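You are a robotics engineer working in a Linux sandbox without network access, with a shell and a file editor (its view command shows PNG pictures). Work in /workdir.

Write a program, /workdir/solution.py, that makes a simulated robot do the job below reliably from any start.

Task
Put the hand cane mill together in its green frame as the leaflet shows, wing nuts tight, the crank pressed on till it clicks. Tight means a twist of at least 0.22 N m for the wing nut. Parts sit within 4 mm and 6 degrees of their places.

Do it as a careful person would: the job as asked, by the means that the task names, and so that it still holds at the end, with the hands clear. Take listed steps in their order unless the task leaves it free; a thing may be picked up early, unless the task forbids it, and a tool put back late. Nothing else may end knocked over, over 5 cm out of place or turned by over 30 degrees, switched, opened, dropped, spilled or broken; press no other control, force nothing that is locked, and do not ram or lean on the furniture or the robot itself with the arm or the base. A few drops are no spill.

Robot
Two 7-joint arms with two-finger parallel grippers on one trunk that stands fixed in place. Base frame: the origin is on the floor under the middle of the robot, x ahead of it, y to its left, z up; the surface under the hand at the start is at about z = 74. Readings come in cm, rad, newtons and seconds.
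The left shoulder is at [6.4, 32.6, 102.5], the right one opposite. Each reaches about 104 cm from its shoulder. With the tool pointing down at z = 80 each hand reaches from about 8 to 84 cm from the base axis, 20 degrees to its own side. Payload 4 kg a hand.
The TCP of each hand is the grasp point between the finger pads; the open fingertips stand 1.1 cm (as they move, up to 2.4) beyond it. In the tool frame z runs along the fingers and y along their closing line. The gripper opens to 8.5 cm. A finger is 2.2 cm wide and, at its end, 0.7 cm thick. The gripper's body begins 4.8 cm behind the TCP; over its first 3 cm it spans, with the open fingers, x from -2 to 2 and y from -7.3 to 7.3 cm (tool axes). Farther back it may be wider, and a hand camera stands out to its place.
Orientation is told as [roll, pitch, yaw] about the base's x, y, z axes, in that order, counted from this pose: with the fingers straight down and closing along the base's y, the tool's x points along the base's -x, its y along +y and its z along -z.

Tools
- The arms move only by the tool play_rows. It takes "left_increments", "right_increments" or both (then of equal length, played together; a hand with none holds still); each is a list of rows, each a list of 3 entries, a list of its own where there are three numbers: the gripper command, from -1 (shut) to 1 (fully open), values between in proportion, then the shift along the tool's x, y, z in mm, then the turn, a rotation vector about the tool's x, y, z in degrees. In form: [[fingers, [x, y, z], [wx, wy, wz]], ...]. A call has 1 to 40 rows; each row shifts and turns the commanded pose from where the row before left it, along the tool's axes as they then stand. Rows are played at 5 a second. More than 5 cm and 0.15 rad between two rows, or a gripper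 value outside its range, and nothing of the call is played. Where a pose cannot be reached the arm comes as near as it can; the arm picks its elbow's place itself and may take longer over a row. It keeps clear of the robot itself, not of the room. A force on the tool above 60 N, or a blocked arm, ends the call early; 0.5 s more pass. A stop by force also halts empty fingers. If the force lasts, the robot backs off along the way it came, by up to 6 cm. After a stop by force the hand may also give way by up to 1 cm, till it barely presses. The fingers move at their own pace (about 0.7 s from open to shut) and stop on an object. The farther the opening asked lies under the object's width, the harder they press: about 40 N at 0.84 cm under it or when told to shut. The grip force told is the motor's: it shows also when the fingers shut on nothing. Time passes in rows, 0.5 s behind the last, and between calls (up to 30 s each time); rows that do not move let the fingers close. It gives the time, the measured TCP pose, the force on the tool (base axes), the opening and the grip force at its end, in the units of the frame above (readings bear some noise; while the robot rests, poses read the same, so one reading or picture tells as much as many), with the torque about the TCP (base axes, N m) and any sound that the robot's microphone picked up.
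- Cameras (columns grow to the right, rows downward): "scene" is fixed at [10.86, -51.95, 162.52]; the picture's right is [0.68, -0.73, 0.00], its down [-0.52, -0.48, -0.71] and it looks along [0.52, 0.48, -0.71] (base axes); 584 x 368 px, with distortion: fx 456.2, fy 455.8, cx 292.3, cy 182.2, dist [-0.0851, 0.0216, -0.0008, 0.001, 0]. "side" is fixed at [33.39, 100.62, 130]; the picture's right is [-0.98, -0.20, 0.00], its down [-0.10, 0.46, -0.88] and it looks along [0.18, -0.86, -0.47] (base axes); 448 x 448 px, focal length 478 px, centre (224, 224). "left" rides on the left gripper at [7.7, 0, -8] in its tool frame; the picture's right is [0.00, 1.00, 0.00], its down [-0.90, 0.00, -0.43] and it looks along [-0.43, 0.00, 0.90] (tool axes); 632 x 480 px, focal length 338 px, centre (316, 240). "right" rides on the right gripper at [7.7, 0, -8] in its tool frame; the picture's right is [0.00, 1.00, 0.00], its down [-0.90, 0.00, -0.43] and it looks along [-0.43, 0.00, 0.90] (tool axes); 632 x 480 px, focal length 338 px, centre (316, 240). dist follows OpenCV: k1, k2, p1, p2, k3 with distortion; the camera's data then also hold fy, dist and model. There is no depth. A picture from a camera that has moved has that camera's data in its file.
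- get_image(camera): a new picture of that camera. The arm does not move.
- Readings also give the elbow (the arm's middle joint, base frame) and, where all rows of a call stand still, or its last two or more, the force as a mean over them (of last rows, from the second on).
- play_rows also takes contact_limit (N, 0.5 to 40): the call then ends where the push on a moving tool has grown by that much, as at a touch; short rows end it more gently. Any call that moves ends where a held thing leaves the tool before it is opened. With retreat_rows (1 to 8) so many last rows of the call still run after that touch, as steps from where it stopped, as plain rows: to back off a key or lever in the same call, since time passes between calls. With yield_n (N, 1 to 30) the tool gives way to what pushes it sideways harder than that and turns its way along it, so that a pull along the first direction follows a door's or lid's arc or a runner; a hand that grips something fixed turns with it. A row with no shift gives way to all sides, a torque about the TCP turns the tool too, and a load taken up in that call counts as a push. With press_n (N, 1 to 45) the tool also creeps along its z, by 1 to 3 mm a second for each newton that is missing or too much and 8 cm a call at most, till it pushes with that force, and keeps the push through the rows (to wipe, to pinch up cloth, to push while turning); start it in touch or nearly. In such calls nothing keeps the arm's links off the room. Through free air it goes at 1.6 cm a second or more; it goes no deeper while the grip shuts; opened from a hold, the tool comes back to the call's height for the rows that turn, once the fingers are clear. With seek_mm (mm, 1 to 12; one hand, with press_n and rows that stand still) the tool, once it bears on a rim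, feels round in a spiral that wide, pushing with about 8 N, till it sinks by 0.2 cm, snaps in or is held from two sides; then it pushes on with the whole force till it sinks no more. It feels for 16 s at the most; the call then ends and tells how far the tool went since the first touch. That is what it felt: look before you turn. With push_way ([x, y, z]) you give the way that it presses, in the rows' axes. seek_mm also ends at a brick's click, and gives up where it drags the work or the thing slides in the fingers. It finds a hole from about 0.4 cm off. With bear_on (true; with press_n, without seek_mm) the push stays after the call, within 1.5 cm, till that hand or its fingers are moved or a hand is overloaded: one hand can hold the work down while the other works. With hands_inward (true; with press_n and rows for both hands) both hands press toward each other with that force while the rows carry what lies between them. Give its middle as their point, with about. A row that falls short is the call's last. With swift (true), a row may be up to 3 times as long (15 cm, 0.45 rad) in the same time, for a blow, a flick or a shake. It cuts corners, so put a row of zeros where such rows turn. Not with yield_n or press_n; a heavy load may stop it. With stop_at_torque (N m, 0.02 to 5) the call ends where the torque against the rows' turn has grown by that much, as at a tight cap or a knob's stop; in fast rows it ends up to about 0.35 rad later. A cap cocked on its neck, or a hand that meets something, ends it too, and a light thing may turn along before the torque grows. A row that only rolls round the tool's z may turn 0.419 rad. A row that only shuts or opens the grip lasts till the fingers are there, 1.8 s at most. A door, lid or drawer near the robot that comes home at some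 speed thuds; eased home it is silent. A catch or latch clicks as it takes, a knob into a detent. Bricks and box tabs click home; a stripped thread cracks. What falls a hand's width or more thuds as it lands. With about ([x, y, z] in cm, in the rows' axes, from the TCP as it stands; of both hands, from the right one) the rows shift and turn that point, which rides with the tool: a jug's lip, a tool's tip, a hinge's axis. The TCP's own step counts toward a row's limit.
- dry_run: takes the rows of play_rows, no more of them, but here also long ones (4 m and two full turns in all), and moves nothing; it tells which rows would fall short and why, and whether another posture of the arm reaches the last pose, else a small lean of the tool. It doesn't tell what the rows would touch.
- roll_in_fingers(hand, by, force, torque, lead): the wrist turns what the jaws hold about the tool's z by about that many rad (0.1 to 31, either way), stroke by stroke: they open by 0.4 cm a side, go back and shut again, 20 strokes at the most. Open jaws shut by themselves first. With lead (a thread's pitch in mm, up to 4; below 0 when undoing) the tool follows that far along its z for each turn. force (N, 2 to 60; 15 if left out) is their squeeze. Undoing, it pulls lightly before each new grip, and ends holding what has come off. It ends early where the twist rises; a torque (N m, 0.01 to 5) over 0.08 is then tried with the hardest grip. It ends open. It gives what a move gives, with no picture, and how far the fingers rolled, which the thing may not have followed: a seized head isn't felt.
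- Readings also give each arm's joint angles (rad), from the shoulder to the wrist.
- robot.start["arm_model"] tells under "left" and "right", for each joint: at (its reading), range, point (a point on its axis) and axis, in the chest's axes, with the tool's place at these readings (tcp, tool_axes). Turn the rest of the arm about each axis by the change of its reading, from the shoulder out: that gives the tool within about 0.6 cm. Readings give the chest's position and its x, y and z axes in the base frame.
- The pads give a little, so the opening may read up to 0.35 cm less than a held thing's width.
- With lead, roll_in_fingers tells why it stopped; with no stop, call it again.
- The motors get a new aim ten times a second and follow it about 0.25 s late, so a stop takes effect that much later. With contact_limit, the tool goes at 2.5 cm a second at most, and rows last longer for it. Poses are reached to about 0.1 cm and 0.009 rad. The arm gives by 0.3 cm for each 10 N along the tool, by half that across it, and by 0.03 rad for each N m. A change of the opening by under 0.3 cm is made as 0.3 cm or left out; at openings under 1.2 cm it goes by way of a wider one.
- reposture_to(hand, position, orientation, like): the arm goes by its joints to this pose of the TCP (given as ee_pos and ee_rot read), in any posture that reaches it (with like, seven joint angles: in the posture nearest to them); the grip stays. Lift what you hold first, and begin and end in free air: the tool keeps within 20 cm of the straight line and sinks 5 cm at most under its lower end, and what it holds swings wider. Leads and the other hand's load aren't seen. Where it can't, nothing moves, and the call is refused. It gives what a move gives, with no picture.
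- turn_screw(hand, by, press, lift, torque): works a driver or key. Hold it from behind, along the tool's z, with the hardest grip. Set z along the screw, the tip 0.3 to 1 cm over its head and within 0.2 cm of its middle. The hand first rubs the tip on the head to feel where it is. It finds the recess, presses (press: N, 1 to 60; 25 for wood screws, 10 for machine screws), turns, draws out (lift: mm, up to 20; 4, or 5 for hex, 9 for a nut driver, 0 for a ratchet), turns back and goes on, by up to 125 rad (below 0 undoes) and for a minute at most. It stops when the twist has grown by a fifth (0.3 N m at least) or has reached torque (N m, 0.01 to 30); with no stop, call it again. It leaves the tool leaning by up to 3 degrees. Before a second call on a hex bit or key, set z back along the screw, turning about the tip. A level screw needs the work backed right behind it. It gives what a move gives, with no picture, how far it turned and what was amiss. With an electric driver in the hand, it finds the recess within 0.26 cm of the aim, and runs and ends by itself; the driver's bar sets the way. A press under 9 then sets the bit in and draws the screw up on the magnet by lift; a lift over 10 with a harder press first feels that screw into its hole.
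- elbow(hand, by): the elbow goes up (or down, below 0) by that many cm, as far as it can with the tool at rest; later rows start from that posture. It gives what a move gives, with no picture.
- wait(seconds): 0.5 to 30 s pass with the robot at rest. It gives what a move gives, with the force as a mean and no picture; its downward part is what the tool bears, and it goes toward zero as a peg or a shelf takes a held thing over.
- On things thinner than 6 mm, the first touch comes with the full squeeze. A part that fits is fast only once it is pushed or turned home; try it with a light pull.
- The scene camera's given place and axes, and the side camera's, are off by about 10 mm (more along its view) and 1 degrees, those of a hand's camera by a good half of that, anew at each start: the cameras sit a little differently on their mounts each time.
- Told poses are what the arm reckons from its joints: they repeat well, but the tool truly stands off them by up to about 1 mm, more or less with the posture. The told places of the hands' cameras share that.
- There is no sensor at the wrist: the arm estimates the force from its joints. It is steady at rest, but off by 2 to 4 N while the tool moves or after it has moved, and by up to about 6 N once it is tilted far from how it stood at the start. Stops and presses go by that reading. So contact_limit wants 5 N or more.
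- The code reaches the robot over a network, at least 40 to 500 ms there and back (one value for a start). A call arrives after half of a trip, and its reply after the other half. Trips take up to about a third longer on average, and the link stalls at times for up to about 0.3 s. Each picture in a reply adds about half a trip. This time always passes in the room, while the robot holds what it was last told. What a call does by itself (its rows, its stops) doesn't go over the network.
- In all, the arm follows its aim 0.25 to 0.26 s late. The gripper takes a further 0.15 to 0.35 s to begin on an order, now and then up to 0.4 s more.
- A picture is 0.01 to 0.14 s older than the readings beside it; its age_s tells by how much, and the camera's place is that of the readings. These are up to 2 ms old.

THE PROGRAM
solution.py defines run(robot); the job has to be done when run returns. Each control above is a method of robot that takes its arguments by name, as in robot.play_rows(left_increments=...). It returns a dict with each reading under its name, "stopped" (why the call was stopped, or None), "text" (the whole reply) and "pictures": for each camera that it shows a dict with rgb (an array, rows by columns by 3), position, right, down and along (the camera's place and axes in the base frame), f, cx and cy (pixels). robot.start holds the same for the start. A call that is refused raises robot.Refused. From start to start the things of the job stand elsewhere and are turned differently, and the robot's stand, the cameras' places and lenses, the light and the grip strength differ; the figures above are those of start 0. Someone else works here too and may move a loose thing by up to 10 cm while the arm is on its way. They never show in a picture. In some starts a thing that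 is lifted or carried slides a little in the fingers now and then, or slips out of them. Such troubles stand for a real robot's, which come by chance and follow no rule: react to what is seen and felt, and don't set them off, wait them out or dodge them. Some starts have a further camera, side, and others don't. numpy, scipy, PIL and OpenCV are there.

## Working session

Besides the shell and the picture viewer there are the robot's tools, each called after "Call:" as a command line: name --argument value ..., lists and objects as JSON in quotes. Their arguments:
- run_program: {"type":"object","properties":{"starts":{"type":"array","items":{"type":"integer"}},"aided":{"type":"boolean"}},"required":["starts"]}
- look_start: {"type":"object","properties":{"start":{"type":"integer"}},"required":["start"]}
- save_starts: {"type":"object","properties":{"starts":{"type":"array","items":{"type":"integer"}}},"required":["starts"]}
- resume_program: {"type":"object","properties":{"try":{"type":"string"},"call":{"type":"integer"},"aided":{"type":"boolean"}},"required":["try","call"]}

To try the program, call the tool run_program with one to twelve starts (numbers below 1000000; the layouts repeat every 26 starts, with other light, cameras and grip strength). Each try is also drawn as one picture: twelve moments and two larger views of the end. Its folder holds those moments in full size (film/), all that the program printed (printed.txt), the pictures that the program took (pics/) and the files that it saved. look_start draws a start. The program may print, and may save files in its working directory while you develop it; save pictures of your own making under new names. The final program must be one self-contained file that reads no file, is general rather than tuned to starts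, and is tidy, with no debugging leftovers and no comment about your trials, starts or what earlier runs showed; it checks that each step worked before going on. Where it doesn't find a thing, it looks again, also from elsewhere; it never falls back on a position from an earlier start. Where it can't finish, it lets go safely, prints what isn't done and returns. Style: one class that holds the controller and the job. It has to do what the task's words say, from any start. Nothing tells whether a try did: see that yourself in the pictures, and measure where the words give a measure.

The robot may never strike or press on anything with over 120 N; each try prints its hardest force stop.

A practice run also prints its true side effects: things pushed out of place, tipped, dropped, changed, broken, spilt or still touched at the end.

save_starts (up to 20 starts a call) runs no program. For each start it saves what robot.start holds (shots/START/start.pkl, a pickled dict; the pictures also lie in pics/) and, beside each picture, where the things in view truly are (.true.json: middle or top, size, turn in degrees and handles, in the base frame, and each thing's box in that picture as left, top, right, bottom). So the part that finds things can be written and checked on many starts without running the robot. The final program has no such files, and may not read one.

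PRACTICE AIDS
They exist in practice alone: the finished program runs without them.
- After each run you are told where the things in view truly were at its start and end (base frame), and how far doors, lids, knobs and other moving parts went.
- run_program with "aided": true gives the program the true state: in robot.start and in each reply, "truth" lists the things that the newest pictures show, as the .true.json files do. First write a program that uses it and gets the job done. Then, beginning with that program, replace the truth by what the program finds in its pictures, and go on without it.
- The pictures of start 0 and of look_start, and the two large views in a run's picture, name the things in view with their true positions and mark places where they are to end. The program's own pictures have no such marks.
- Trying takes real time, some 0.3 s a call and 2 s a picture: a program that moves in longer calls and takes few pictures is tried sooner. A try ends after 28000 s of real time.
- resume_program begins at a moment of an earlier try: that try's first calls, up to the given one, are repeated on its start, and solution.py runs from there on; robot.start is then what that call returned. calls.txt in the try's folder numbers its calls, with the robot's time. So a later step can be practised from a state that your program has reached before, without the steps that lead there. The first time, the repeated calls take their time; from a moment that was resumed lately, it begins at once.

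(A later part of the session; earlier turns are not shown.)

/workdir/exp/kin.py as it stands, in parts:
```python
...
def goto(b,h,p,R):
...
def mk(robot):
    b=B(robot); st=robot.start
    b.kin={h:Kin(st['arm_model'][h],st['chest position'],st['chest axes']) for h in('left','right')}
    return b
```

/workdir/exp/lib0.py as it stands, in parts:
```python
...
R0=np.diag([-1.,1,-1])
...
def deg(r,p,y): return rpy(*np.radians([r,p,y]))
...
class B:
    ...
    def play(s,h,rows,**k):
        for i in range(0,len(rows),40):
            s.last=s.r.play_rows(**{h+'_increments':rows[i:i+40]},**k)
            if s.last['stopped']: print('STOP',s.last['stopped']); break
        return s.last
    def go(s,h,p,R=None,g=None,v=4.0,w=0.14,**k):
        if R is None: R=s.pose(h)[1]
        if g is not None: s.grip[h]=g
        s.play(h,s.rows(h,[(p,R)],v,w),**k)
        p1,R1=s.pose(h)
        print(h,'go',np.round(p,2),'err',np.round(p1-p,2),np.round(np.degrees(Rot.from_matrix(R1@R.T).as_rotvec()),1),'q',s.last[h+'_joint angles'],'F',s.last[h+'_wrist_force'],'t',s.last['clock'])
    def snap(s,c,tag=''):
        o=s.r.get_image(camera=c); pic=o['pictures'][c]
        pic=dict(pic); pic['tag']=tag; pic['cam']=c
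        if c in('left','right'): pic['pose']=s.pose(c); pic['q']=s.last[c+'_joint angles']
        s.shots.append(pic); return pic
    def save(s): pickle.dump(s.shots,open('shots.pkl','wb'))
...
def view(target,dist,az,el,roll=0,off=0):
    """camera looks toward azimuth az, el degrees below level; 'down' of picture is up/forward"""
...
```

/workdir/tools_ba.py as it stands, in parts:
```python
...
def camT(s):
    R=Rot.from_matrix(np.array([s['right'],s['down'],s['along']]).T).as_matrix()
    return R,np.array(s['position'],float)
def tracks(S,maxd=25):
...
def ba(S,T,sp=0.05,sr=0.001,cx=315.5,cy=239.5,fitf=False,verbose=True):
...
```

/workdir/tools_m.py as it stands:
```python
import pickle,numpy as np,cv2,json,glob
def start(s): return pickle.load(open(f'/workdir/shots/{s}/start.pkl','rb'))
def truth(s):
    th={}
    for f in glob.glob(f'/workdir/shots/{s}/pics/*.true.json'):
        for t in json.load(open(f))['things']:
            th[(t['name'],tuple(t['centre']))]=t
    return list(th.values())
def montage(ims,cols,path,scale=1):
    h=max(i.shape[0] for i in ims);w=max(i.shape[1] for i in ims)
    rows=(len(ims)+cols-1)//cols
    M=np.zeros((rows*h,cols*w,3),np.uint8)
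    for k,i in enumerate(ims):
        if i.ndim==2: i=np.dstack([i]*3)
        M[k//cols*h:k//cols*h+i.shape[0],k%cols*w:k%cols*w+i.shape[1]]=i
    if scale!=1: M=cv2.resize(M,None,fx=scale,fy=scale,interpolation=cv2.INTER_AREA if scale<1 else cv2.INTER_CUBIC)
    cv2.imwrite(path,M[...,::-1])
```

View /workdir/tmp/a.png

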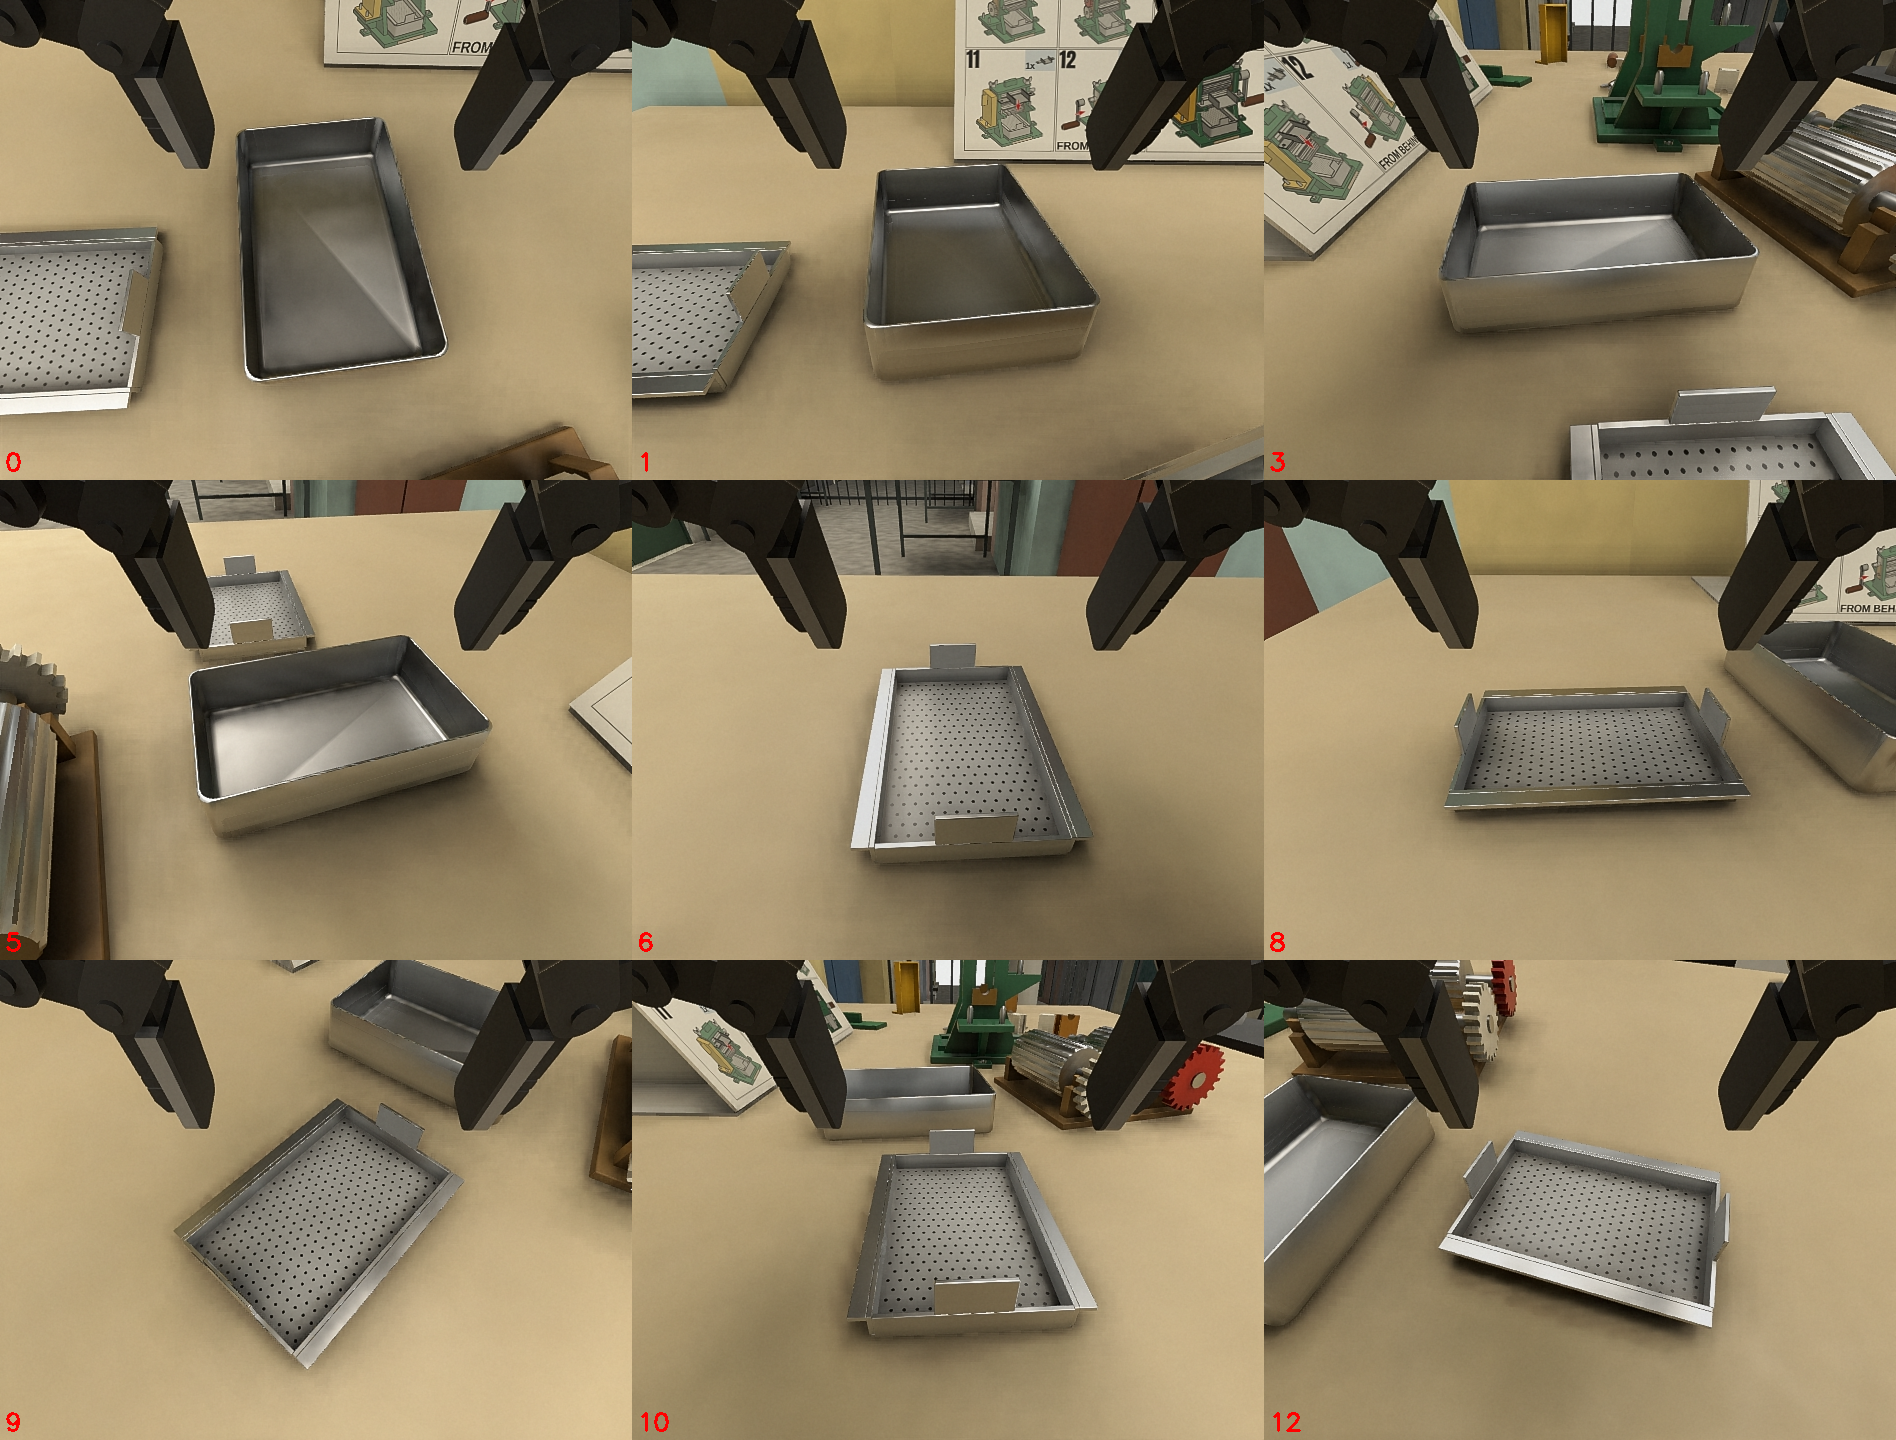

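View /workdir/tmp/b.png

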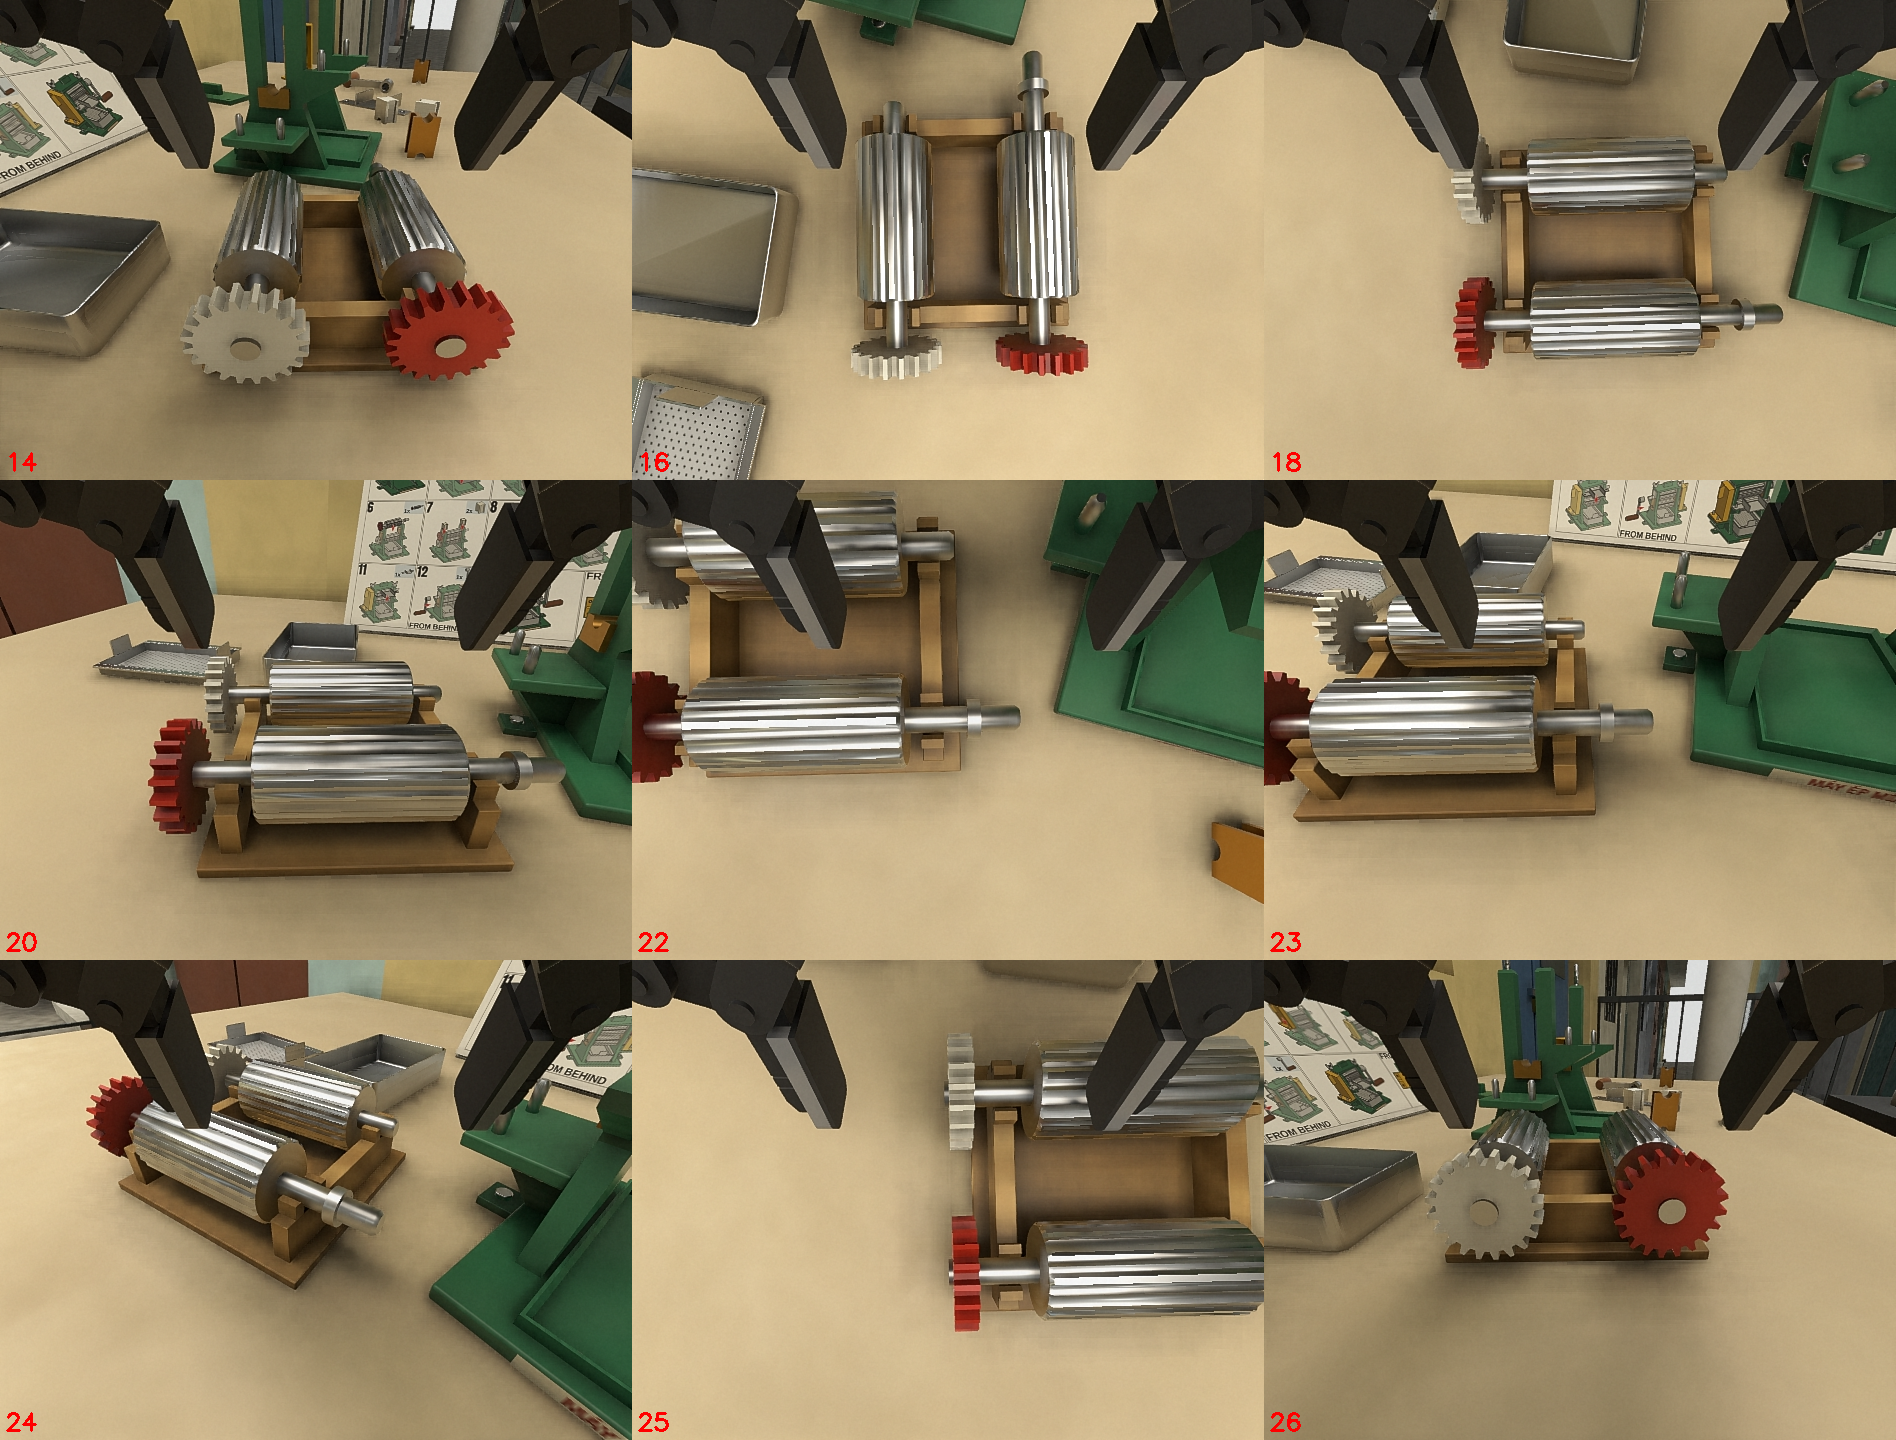

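```bash
cd /workdir; python3 -c "
from tools_m import *
S=pickle.load(open('runs/006_start1/shots.pkl','rb'))
def lab(i,w=160,k=1.5,dy=20):
    a=np.ascontiguousarray(S[i]['rgb'][::-1,::-1][240+dy-w*3//4:240+dy+w*3//4,330-w:330+w]); a=cv2.resize(a,None,fx=k,fy=k,interpolation=cv2.INTER_CUBIC);cv2.putText(a,str(i),(5,30),0,0.8,(255,0,0),2); return a
montage([lab(i,80,2.5,0) for i in (28,29,30,31,59,60,61,62)]+[lab(i,56,3.57,0) for i in (65,66,67,68,69,70,72,73)],4,'tmp/a.png',1)
montage([lab(i,190,1.2,0) for i in (36,37,39,42,44,45,46,47,48,49,50,52,53,55,57,58)],4,'tmp/b.png',1)
"
```

```text
(no output)
```

View /workdir/tmp/a.png

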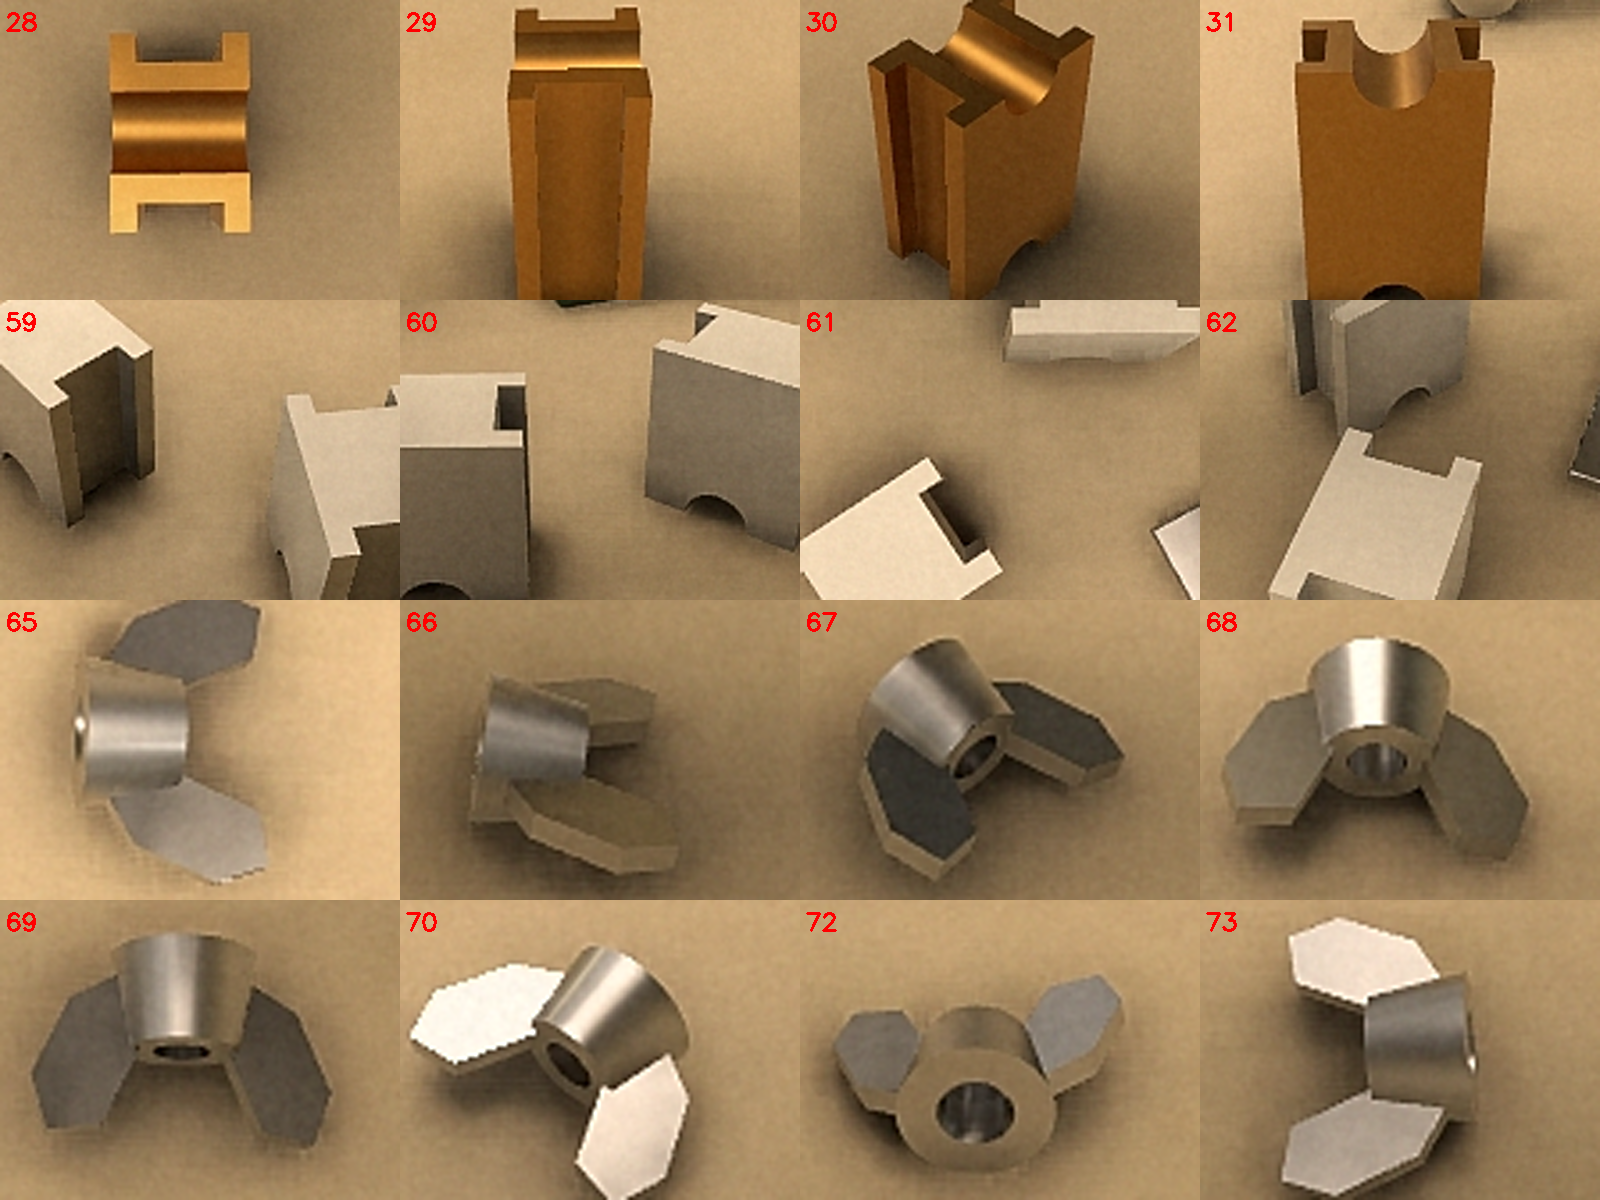

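View /workdir/tmp/b.png

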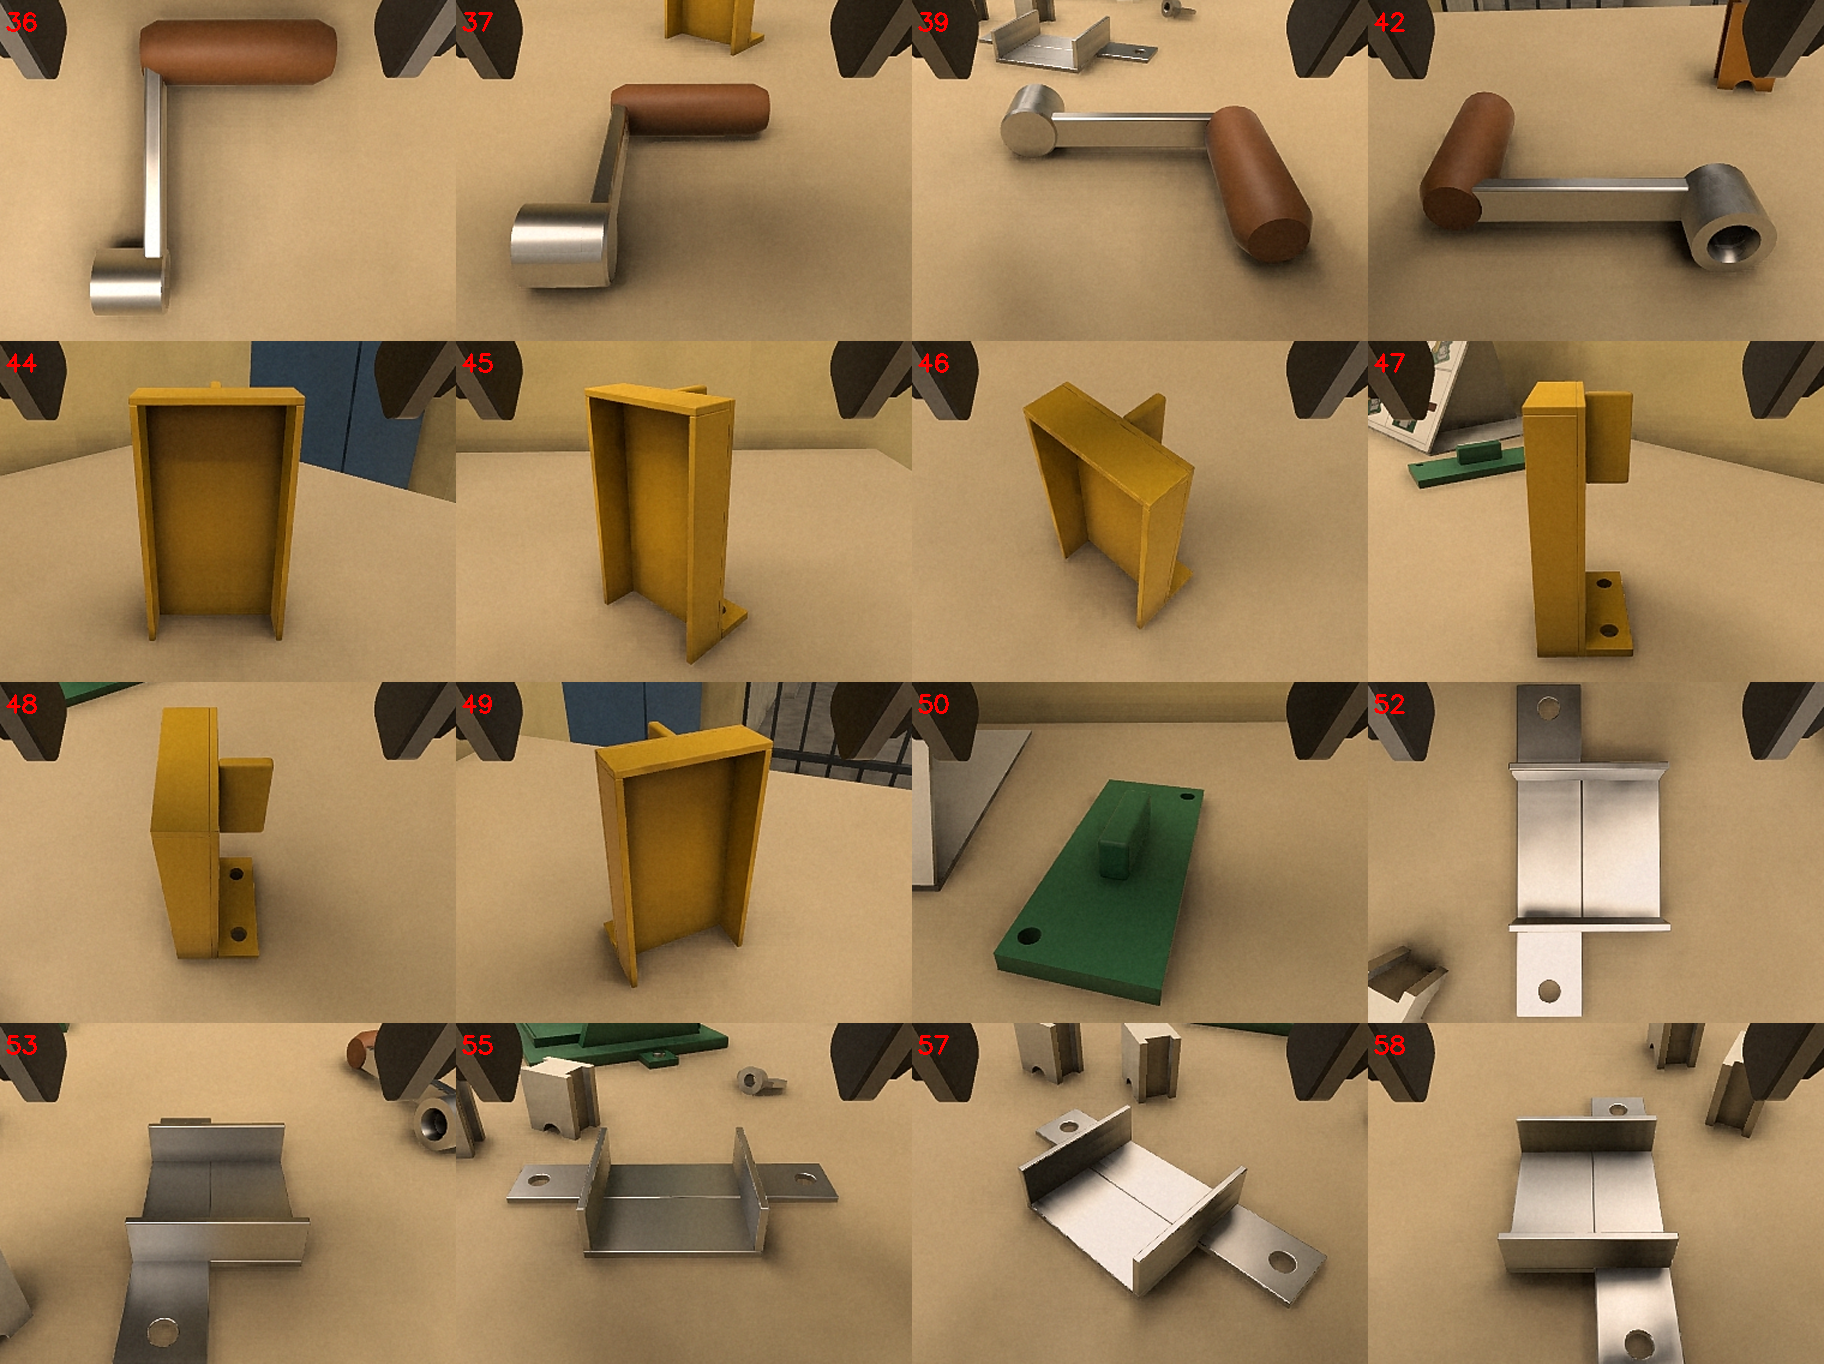

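```bash
cd /workdir
python3 - <<'E'
from tools_ba import *
S=pickle.load(open('runs/005_start1/shots.pkl','rb'))+pickle.load(open('runs/006_start1/shots.pkl','rb'))
T=tracks(S,22);print(len(T))
R,t,P,x=ba(S,T,sp=0.04,sr=0.0007)
V=[dict(rgb=s['rgb'],R=R[i],t=t[i],cam=s['cam'],R0=camT(s)[0],t0=camT(s)[1],tag=s['tag']) for i,s in enumerate(S)]
pickle.dump(V,open('tmp/V.pkl','wb'));np.save('tmp/he1.npy',x[:12])
E
cat > tools_r.py <<'E'
import numpy as np,cv2,pickle
from tools_m import montage
from scipy.spatial.transform import Rotation as Rot
V=pickle.load(open('/workdir/tmp/V.pkl','rb'))
def proj(v,P):
    c=(P-v['t'])@v['R']; return c[...,:2]/c[...,2:]*338.5+[315.5,239.5]
def rect(v,o,ax,ay,xr,yr,k=40,step=1):
    xs=np.arange(xr[0],xr[1],1/k);ys=np.arange(yr[1],yr[0],-1/k)
    P=np.array(o,float)+xs[None,:,None]*np.array(ax)+ys[:,None,None]*np.array(ay)
    uv=proj(v,P).astype(np.float32); im=cv2.remap(v['rgb'],uv[...,0],uv[...,1],cv2.INTER_CUBIC)
    im=(255*(im/255.)**0.7).astype(np.uint8); g=im.copy()
    for x in np.arange(np.ceil(xr[0]/step)*step,xr[1],step):
        u=int(round((x-xr[0])*k)); cv2.line(g,(u,0),(u,2000),(0,0,255),1); cv2.putText(im,'%g'%x,(u+2,12),0,0.4,(255,0,0),1); cv2.putText(g,'%g'%x,(u+2,12),0,0.4,(255,0,0),1)
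    for y in np.arange(np.ceil(yr[0]/step)*step,yr[1],step):
        u=int(round((yr[1]-y)*k)); cv2.line(g,(0,u),(2000,u),(0,0,255),1); cv2.putText(im,'%g'%y,(2,u-2),0,0.4,(255,0,0),1);cv2.putText(g,'%g'%y,(2,u-2),0,0.4,(255,0,0),1)
    return cv2.addWeighted(im,0.7,g,0.3,0)
def tri(obs):
    A=np.zeros((3,3));b=np.zeros(3);rs=[]
    for i,(u,w) in obs:
        v=V[i];d=v['R']@[(631-u-315.5)/338.5,(479-w-239.5)/338.5,1];d/=np.linalg.norm(d);rs.append((v['t'],d))
        M=np.eye(3)-np.outer(d,d);A+=M;b+=M@v['t']
    p=np.linalg.solve(A,b); return np.round(p,2),[round(float(np.linalg.norm(np.cross(p-o,d))),2) for o,d in rs]
E
python3 - <<'E'
from tools_r import *
print('stud L',tri([(2,(235,79)),(8,(257,595-480)),(9,(944-632,583-480))]))
print('stud R',tri([(2,(435,86)),(25,(383,1039-960)),(29,(958-632,1080-960))]))
print('base FL top',tri([(2,(192,424)),(3,(793-632,432))]))
print('base FR top',tri([(2,(457,423)),(3,(1120-632,430))]))
print('guard pin',tri([(2,(176,271)),(9,(1007-632,812-480))]),tri([(2,(195,243)),(9,(940-632,810-480))]))
print('chute pin',tri([(2,(227,229)),(9,(1038-632,701-480))]),tri([(2,(423,230)),(25,(360,1181-960))]))
E
```

```text
818
obs 4536 median 0.20252155704779767
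hand 0 [ 0.695 -0.196 -0.253] [-0.018 -0.251 -0.358] sd [0.016 0.021 0.021] [0.022 0.023 0.024]
hand 1 [ 0.158 -0.132  0.589] [0.054 0.291 0.073] sd [0.018 0.023 0.022] [0.022 0.024 0.026]
view sd [0.016 0.016 0.013] [0.012 0.012 0.009] f [ 0. -0.]
stud L (array([65.9 ,  5.52, 92.6 ]), [0.07, 0.05, 0.07])
stud R (array([62.07, -5.53, 92.6 ]), [0.03, 0.04, 0.02])
base FL top (array([54.99,  7.91, 74.75]), [0.04, 0.04])
base FR top (array([55.14, -8.06, 74.71]), [0.01, 0.01])
guard pin (array([62.17, 10.21, 80.73]), [0.09, 0.09]) (array([66.02, 10.06, 80.69]), [0.07, 0.07])
chute pin (array([59.71,  5.43, 85.57]), [0.09, 0.09]) (array([59.78, -5.5 , 85.43]), [0.02, 0.02])
```

```bash
cd /workdir; python3 - <<'E'
from tools_r import *
O=np.array([64,0,74.])
X,Y,Z=np.eye(3)
montage([rect(V[30],O+[0,-6.1,0],X,Z,(-8,8),(0,19),45),rect(V[9],O+[0,6.1,0],X,Z,(-8,8),(0,19),45),
 rect(V[14],O+[0,0,0.8],-Y,X,(-11.5,4.5),(-9.5,9.5),45),rect(V[3],O+[-2.6,0,0],-Y,Z,(-8,8),(0,19),45)],2,'tmp/a.png')
E
```

```text
(no output)
```

View /workdir/tmp/a.png

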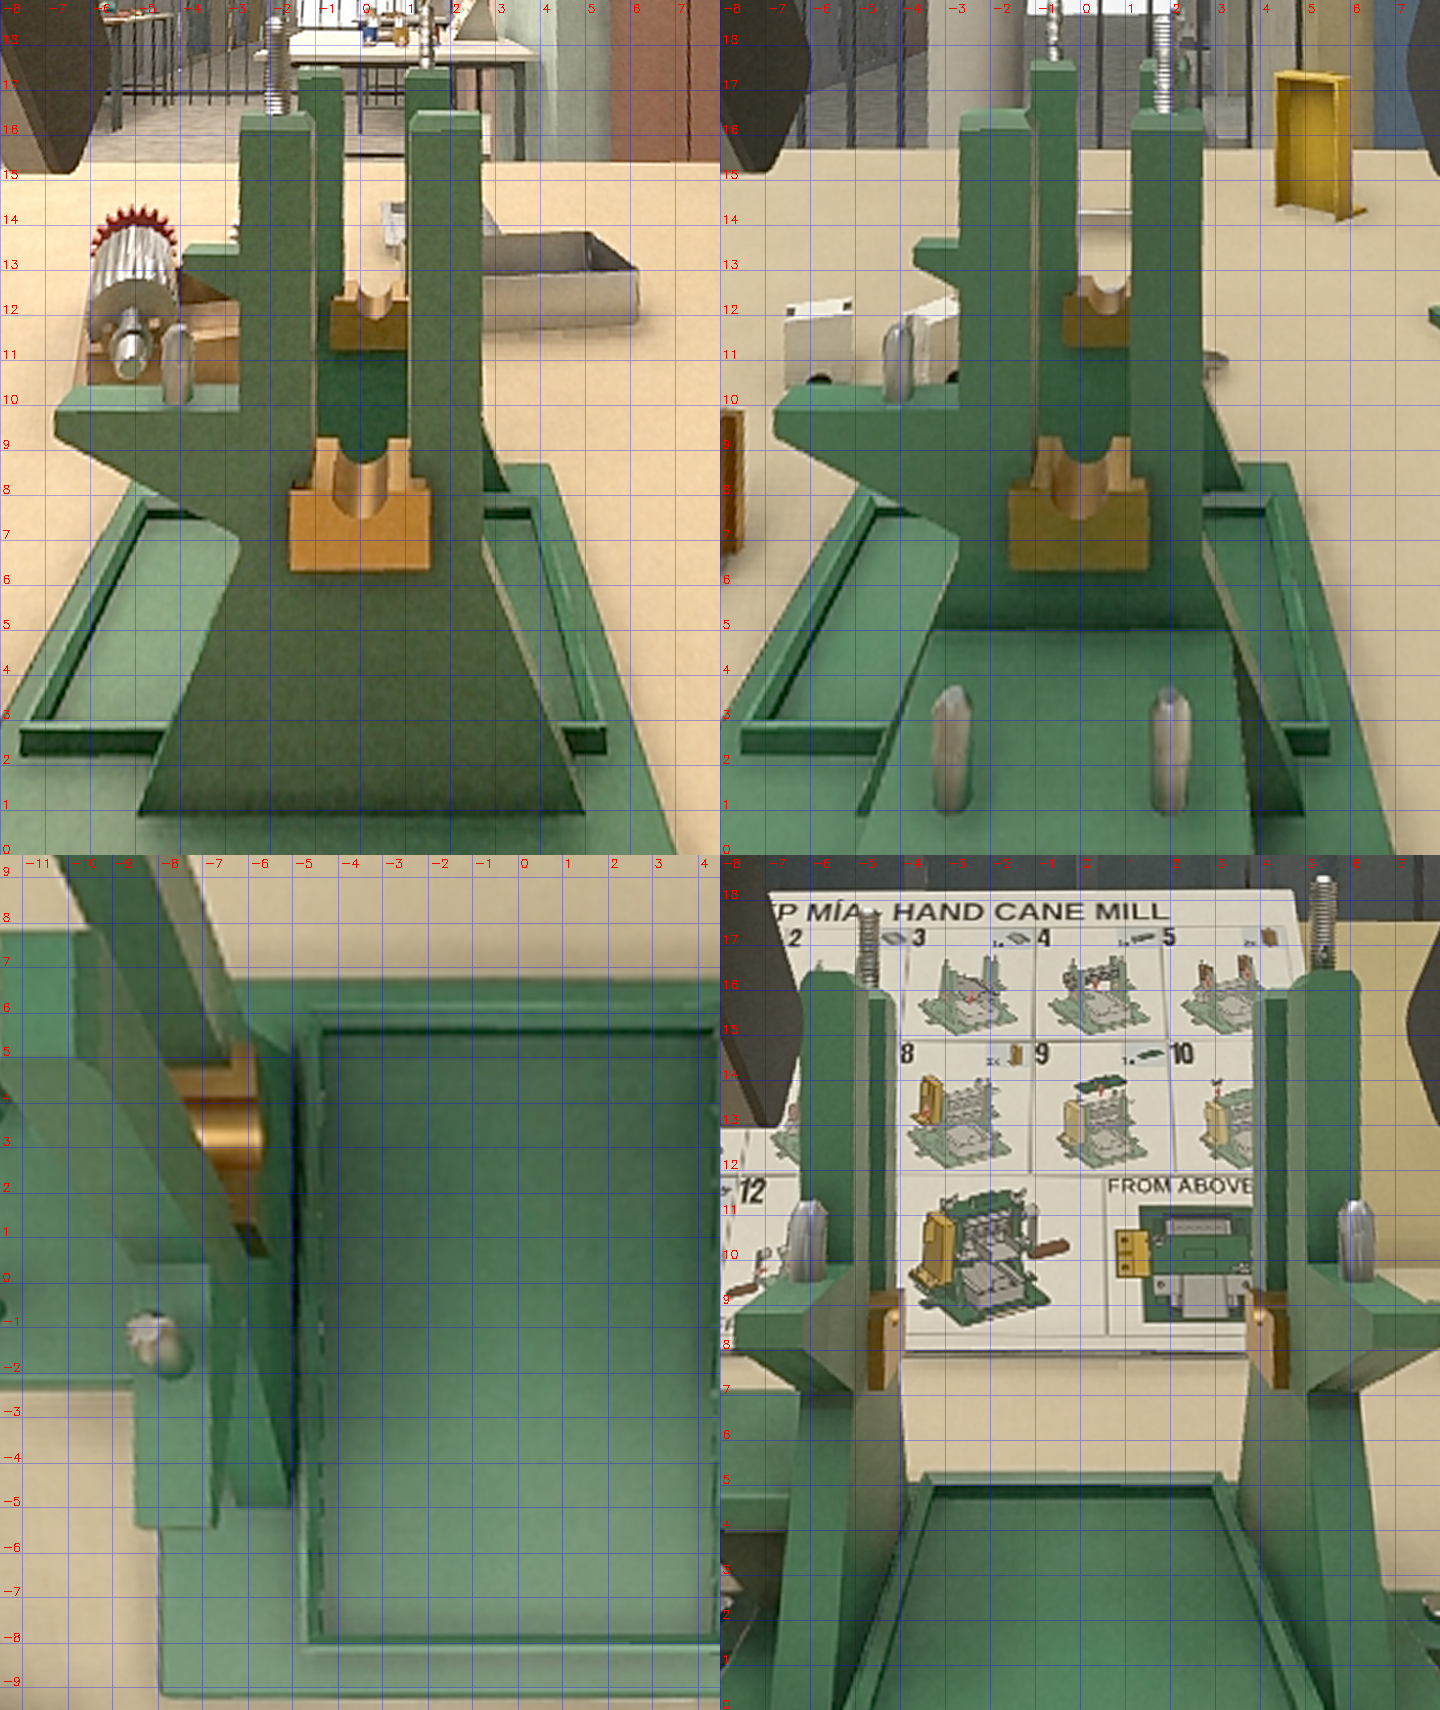

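```bash
cd /workdir
cat > exp/e4.py <<'E'
def run(robot):
    b=mk(robot)
    b.go('right',[40,-35,105],deg(0,0,0))
    P=np.array([45,8,88.])
    for yaw,gs in ((0,(1,)),(90,(1,0,-1)),(-90,(1,)),(-45,(-1,)),(180,(1,))):
        goto(b,'left',P+[0,0,10],deg(0,0,yaw)); goto(b,'left',P,deg(0,0,yaw))
        goto(b,'right',*view(P+[0,0,6],32,90,12))
        for g in gs:
            b.grip['left']=g; b.play('left',[[g,[0,0,0],[0,0,0]]]*5)
            pic=b.snap('right',(yaw,g)); pic['other']=b.snap('left'); pic['w']=b.last['left_gripper_width']; print(pic['w'])
        b.go('right',[42,-28,100])
        b.go('left',P+[0,0,10])
    goto(b,'left',np.array([42,30,100.]),deg(0,0,-40))
    for g in (1,.8,.6,.4,.2,0,-.2,-.4,-.6,-.8,-1,-.8,-.6,0,1):
        b.grip['left']=g; b.play('left',[[g,[0,0,0],[0,0,0]]]*3)
        pic=b.snap('left',('g',g)); pic['w']=b.last['left_gripper_width']; print(g,pic['w'],b.last['left_grip_force'],b.last['clock'])
    b.save()
E
cat exp/lib0.py exp/kin.py exp/e4.py > solution.py
```

```text
(no output)
```

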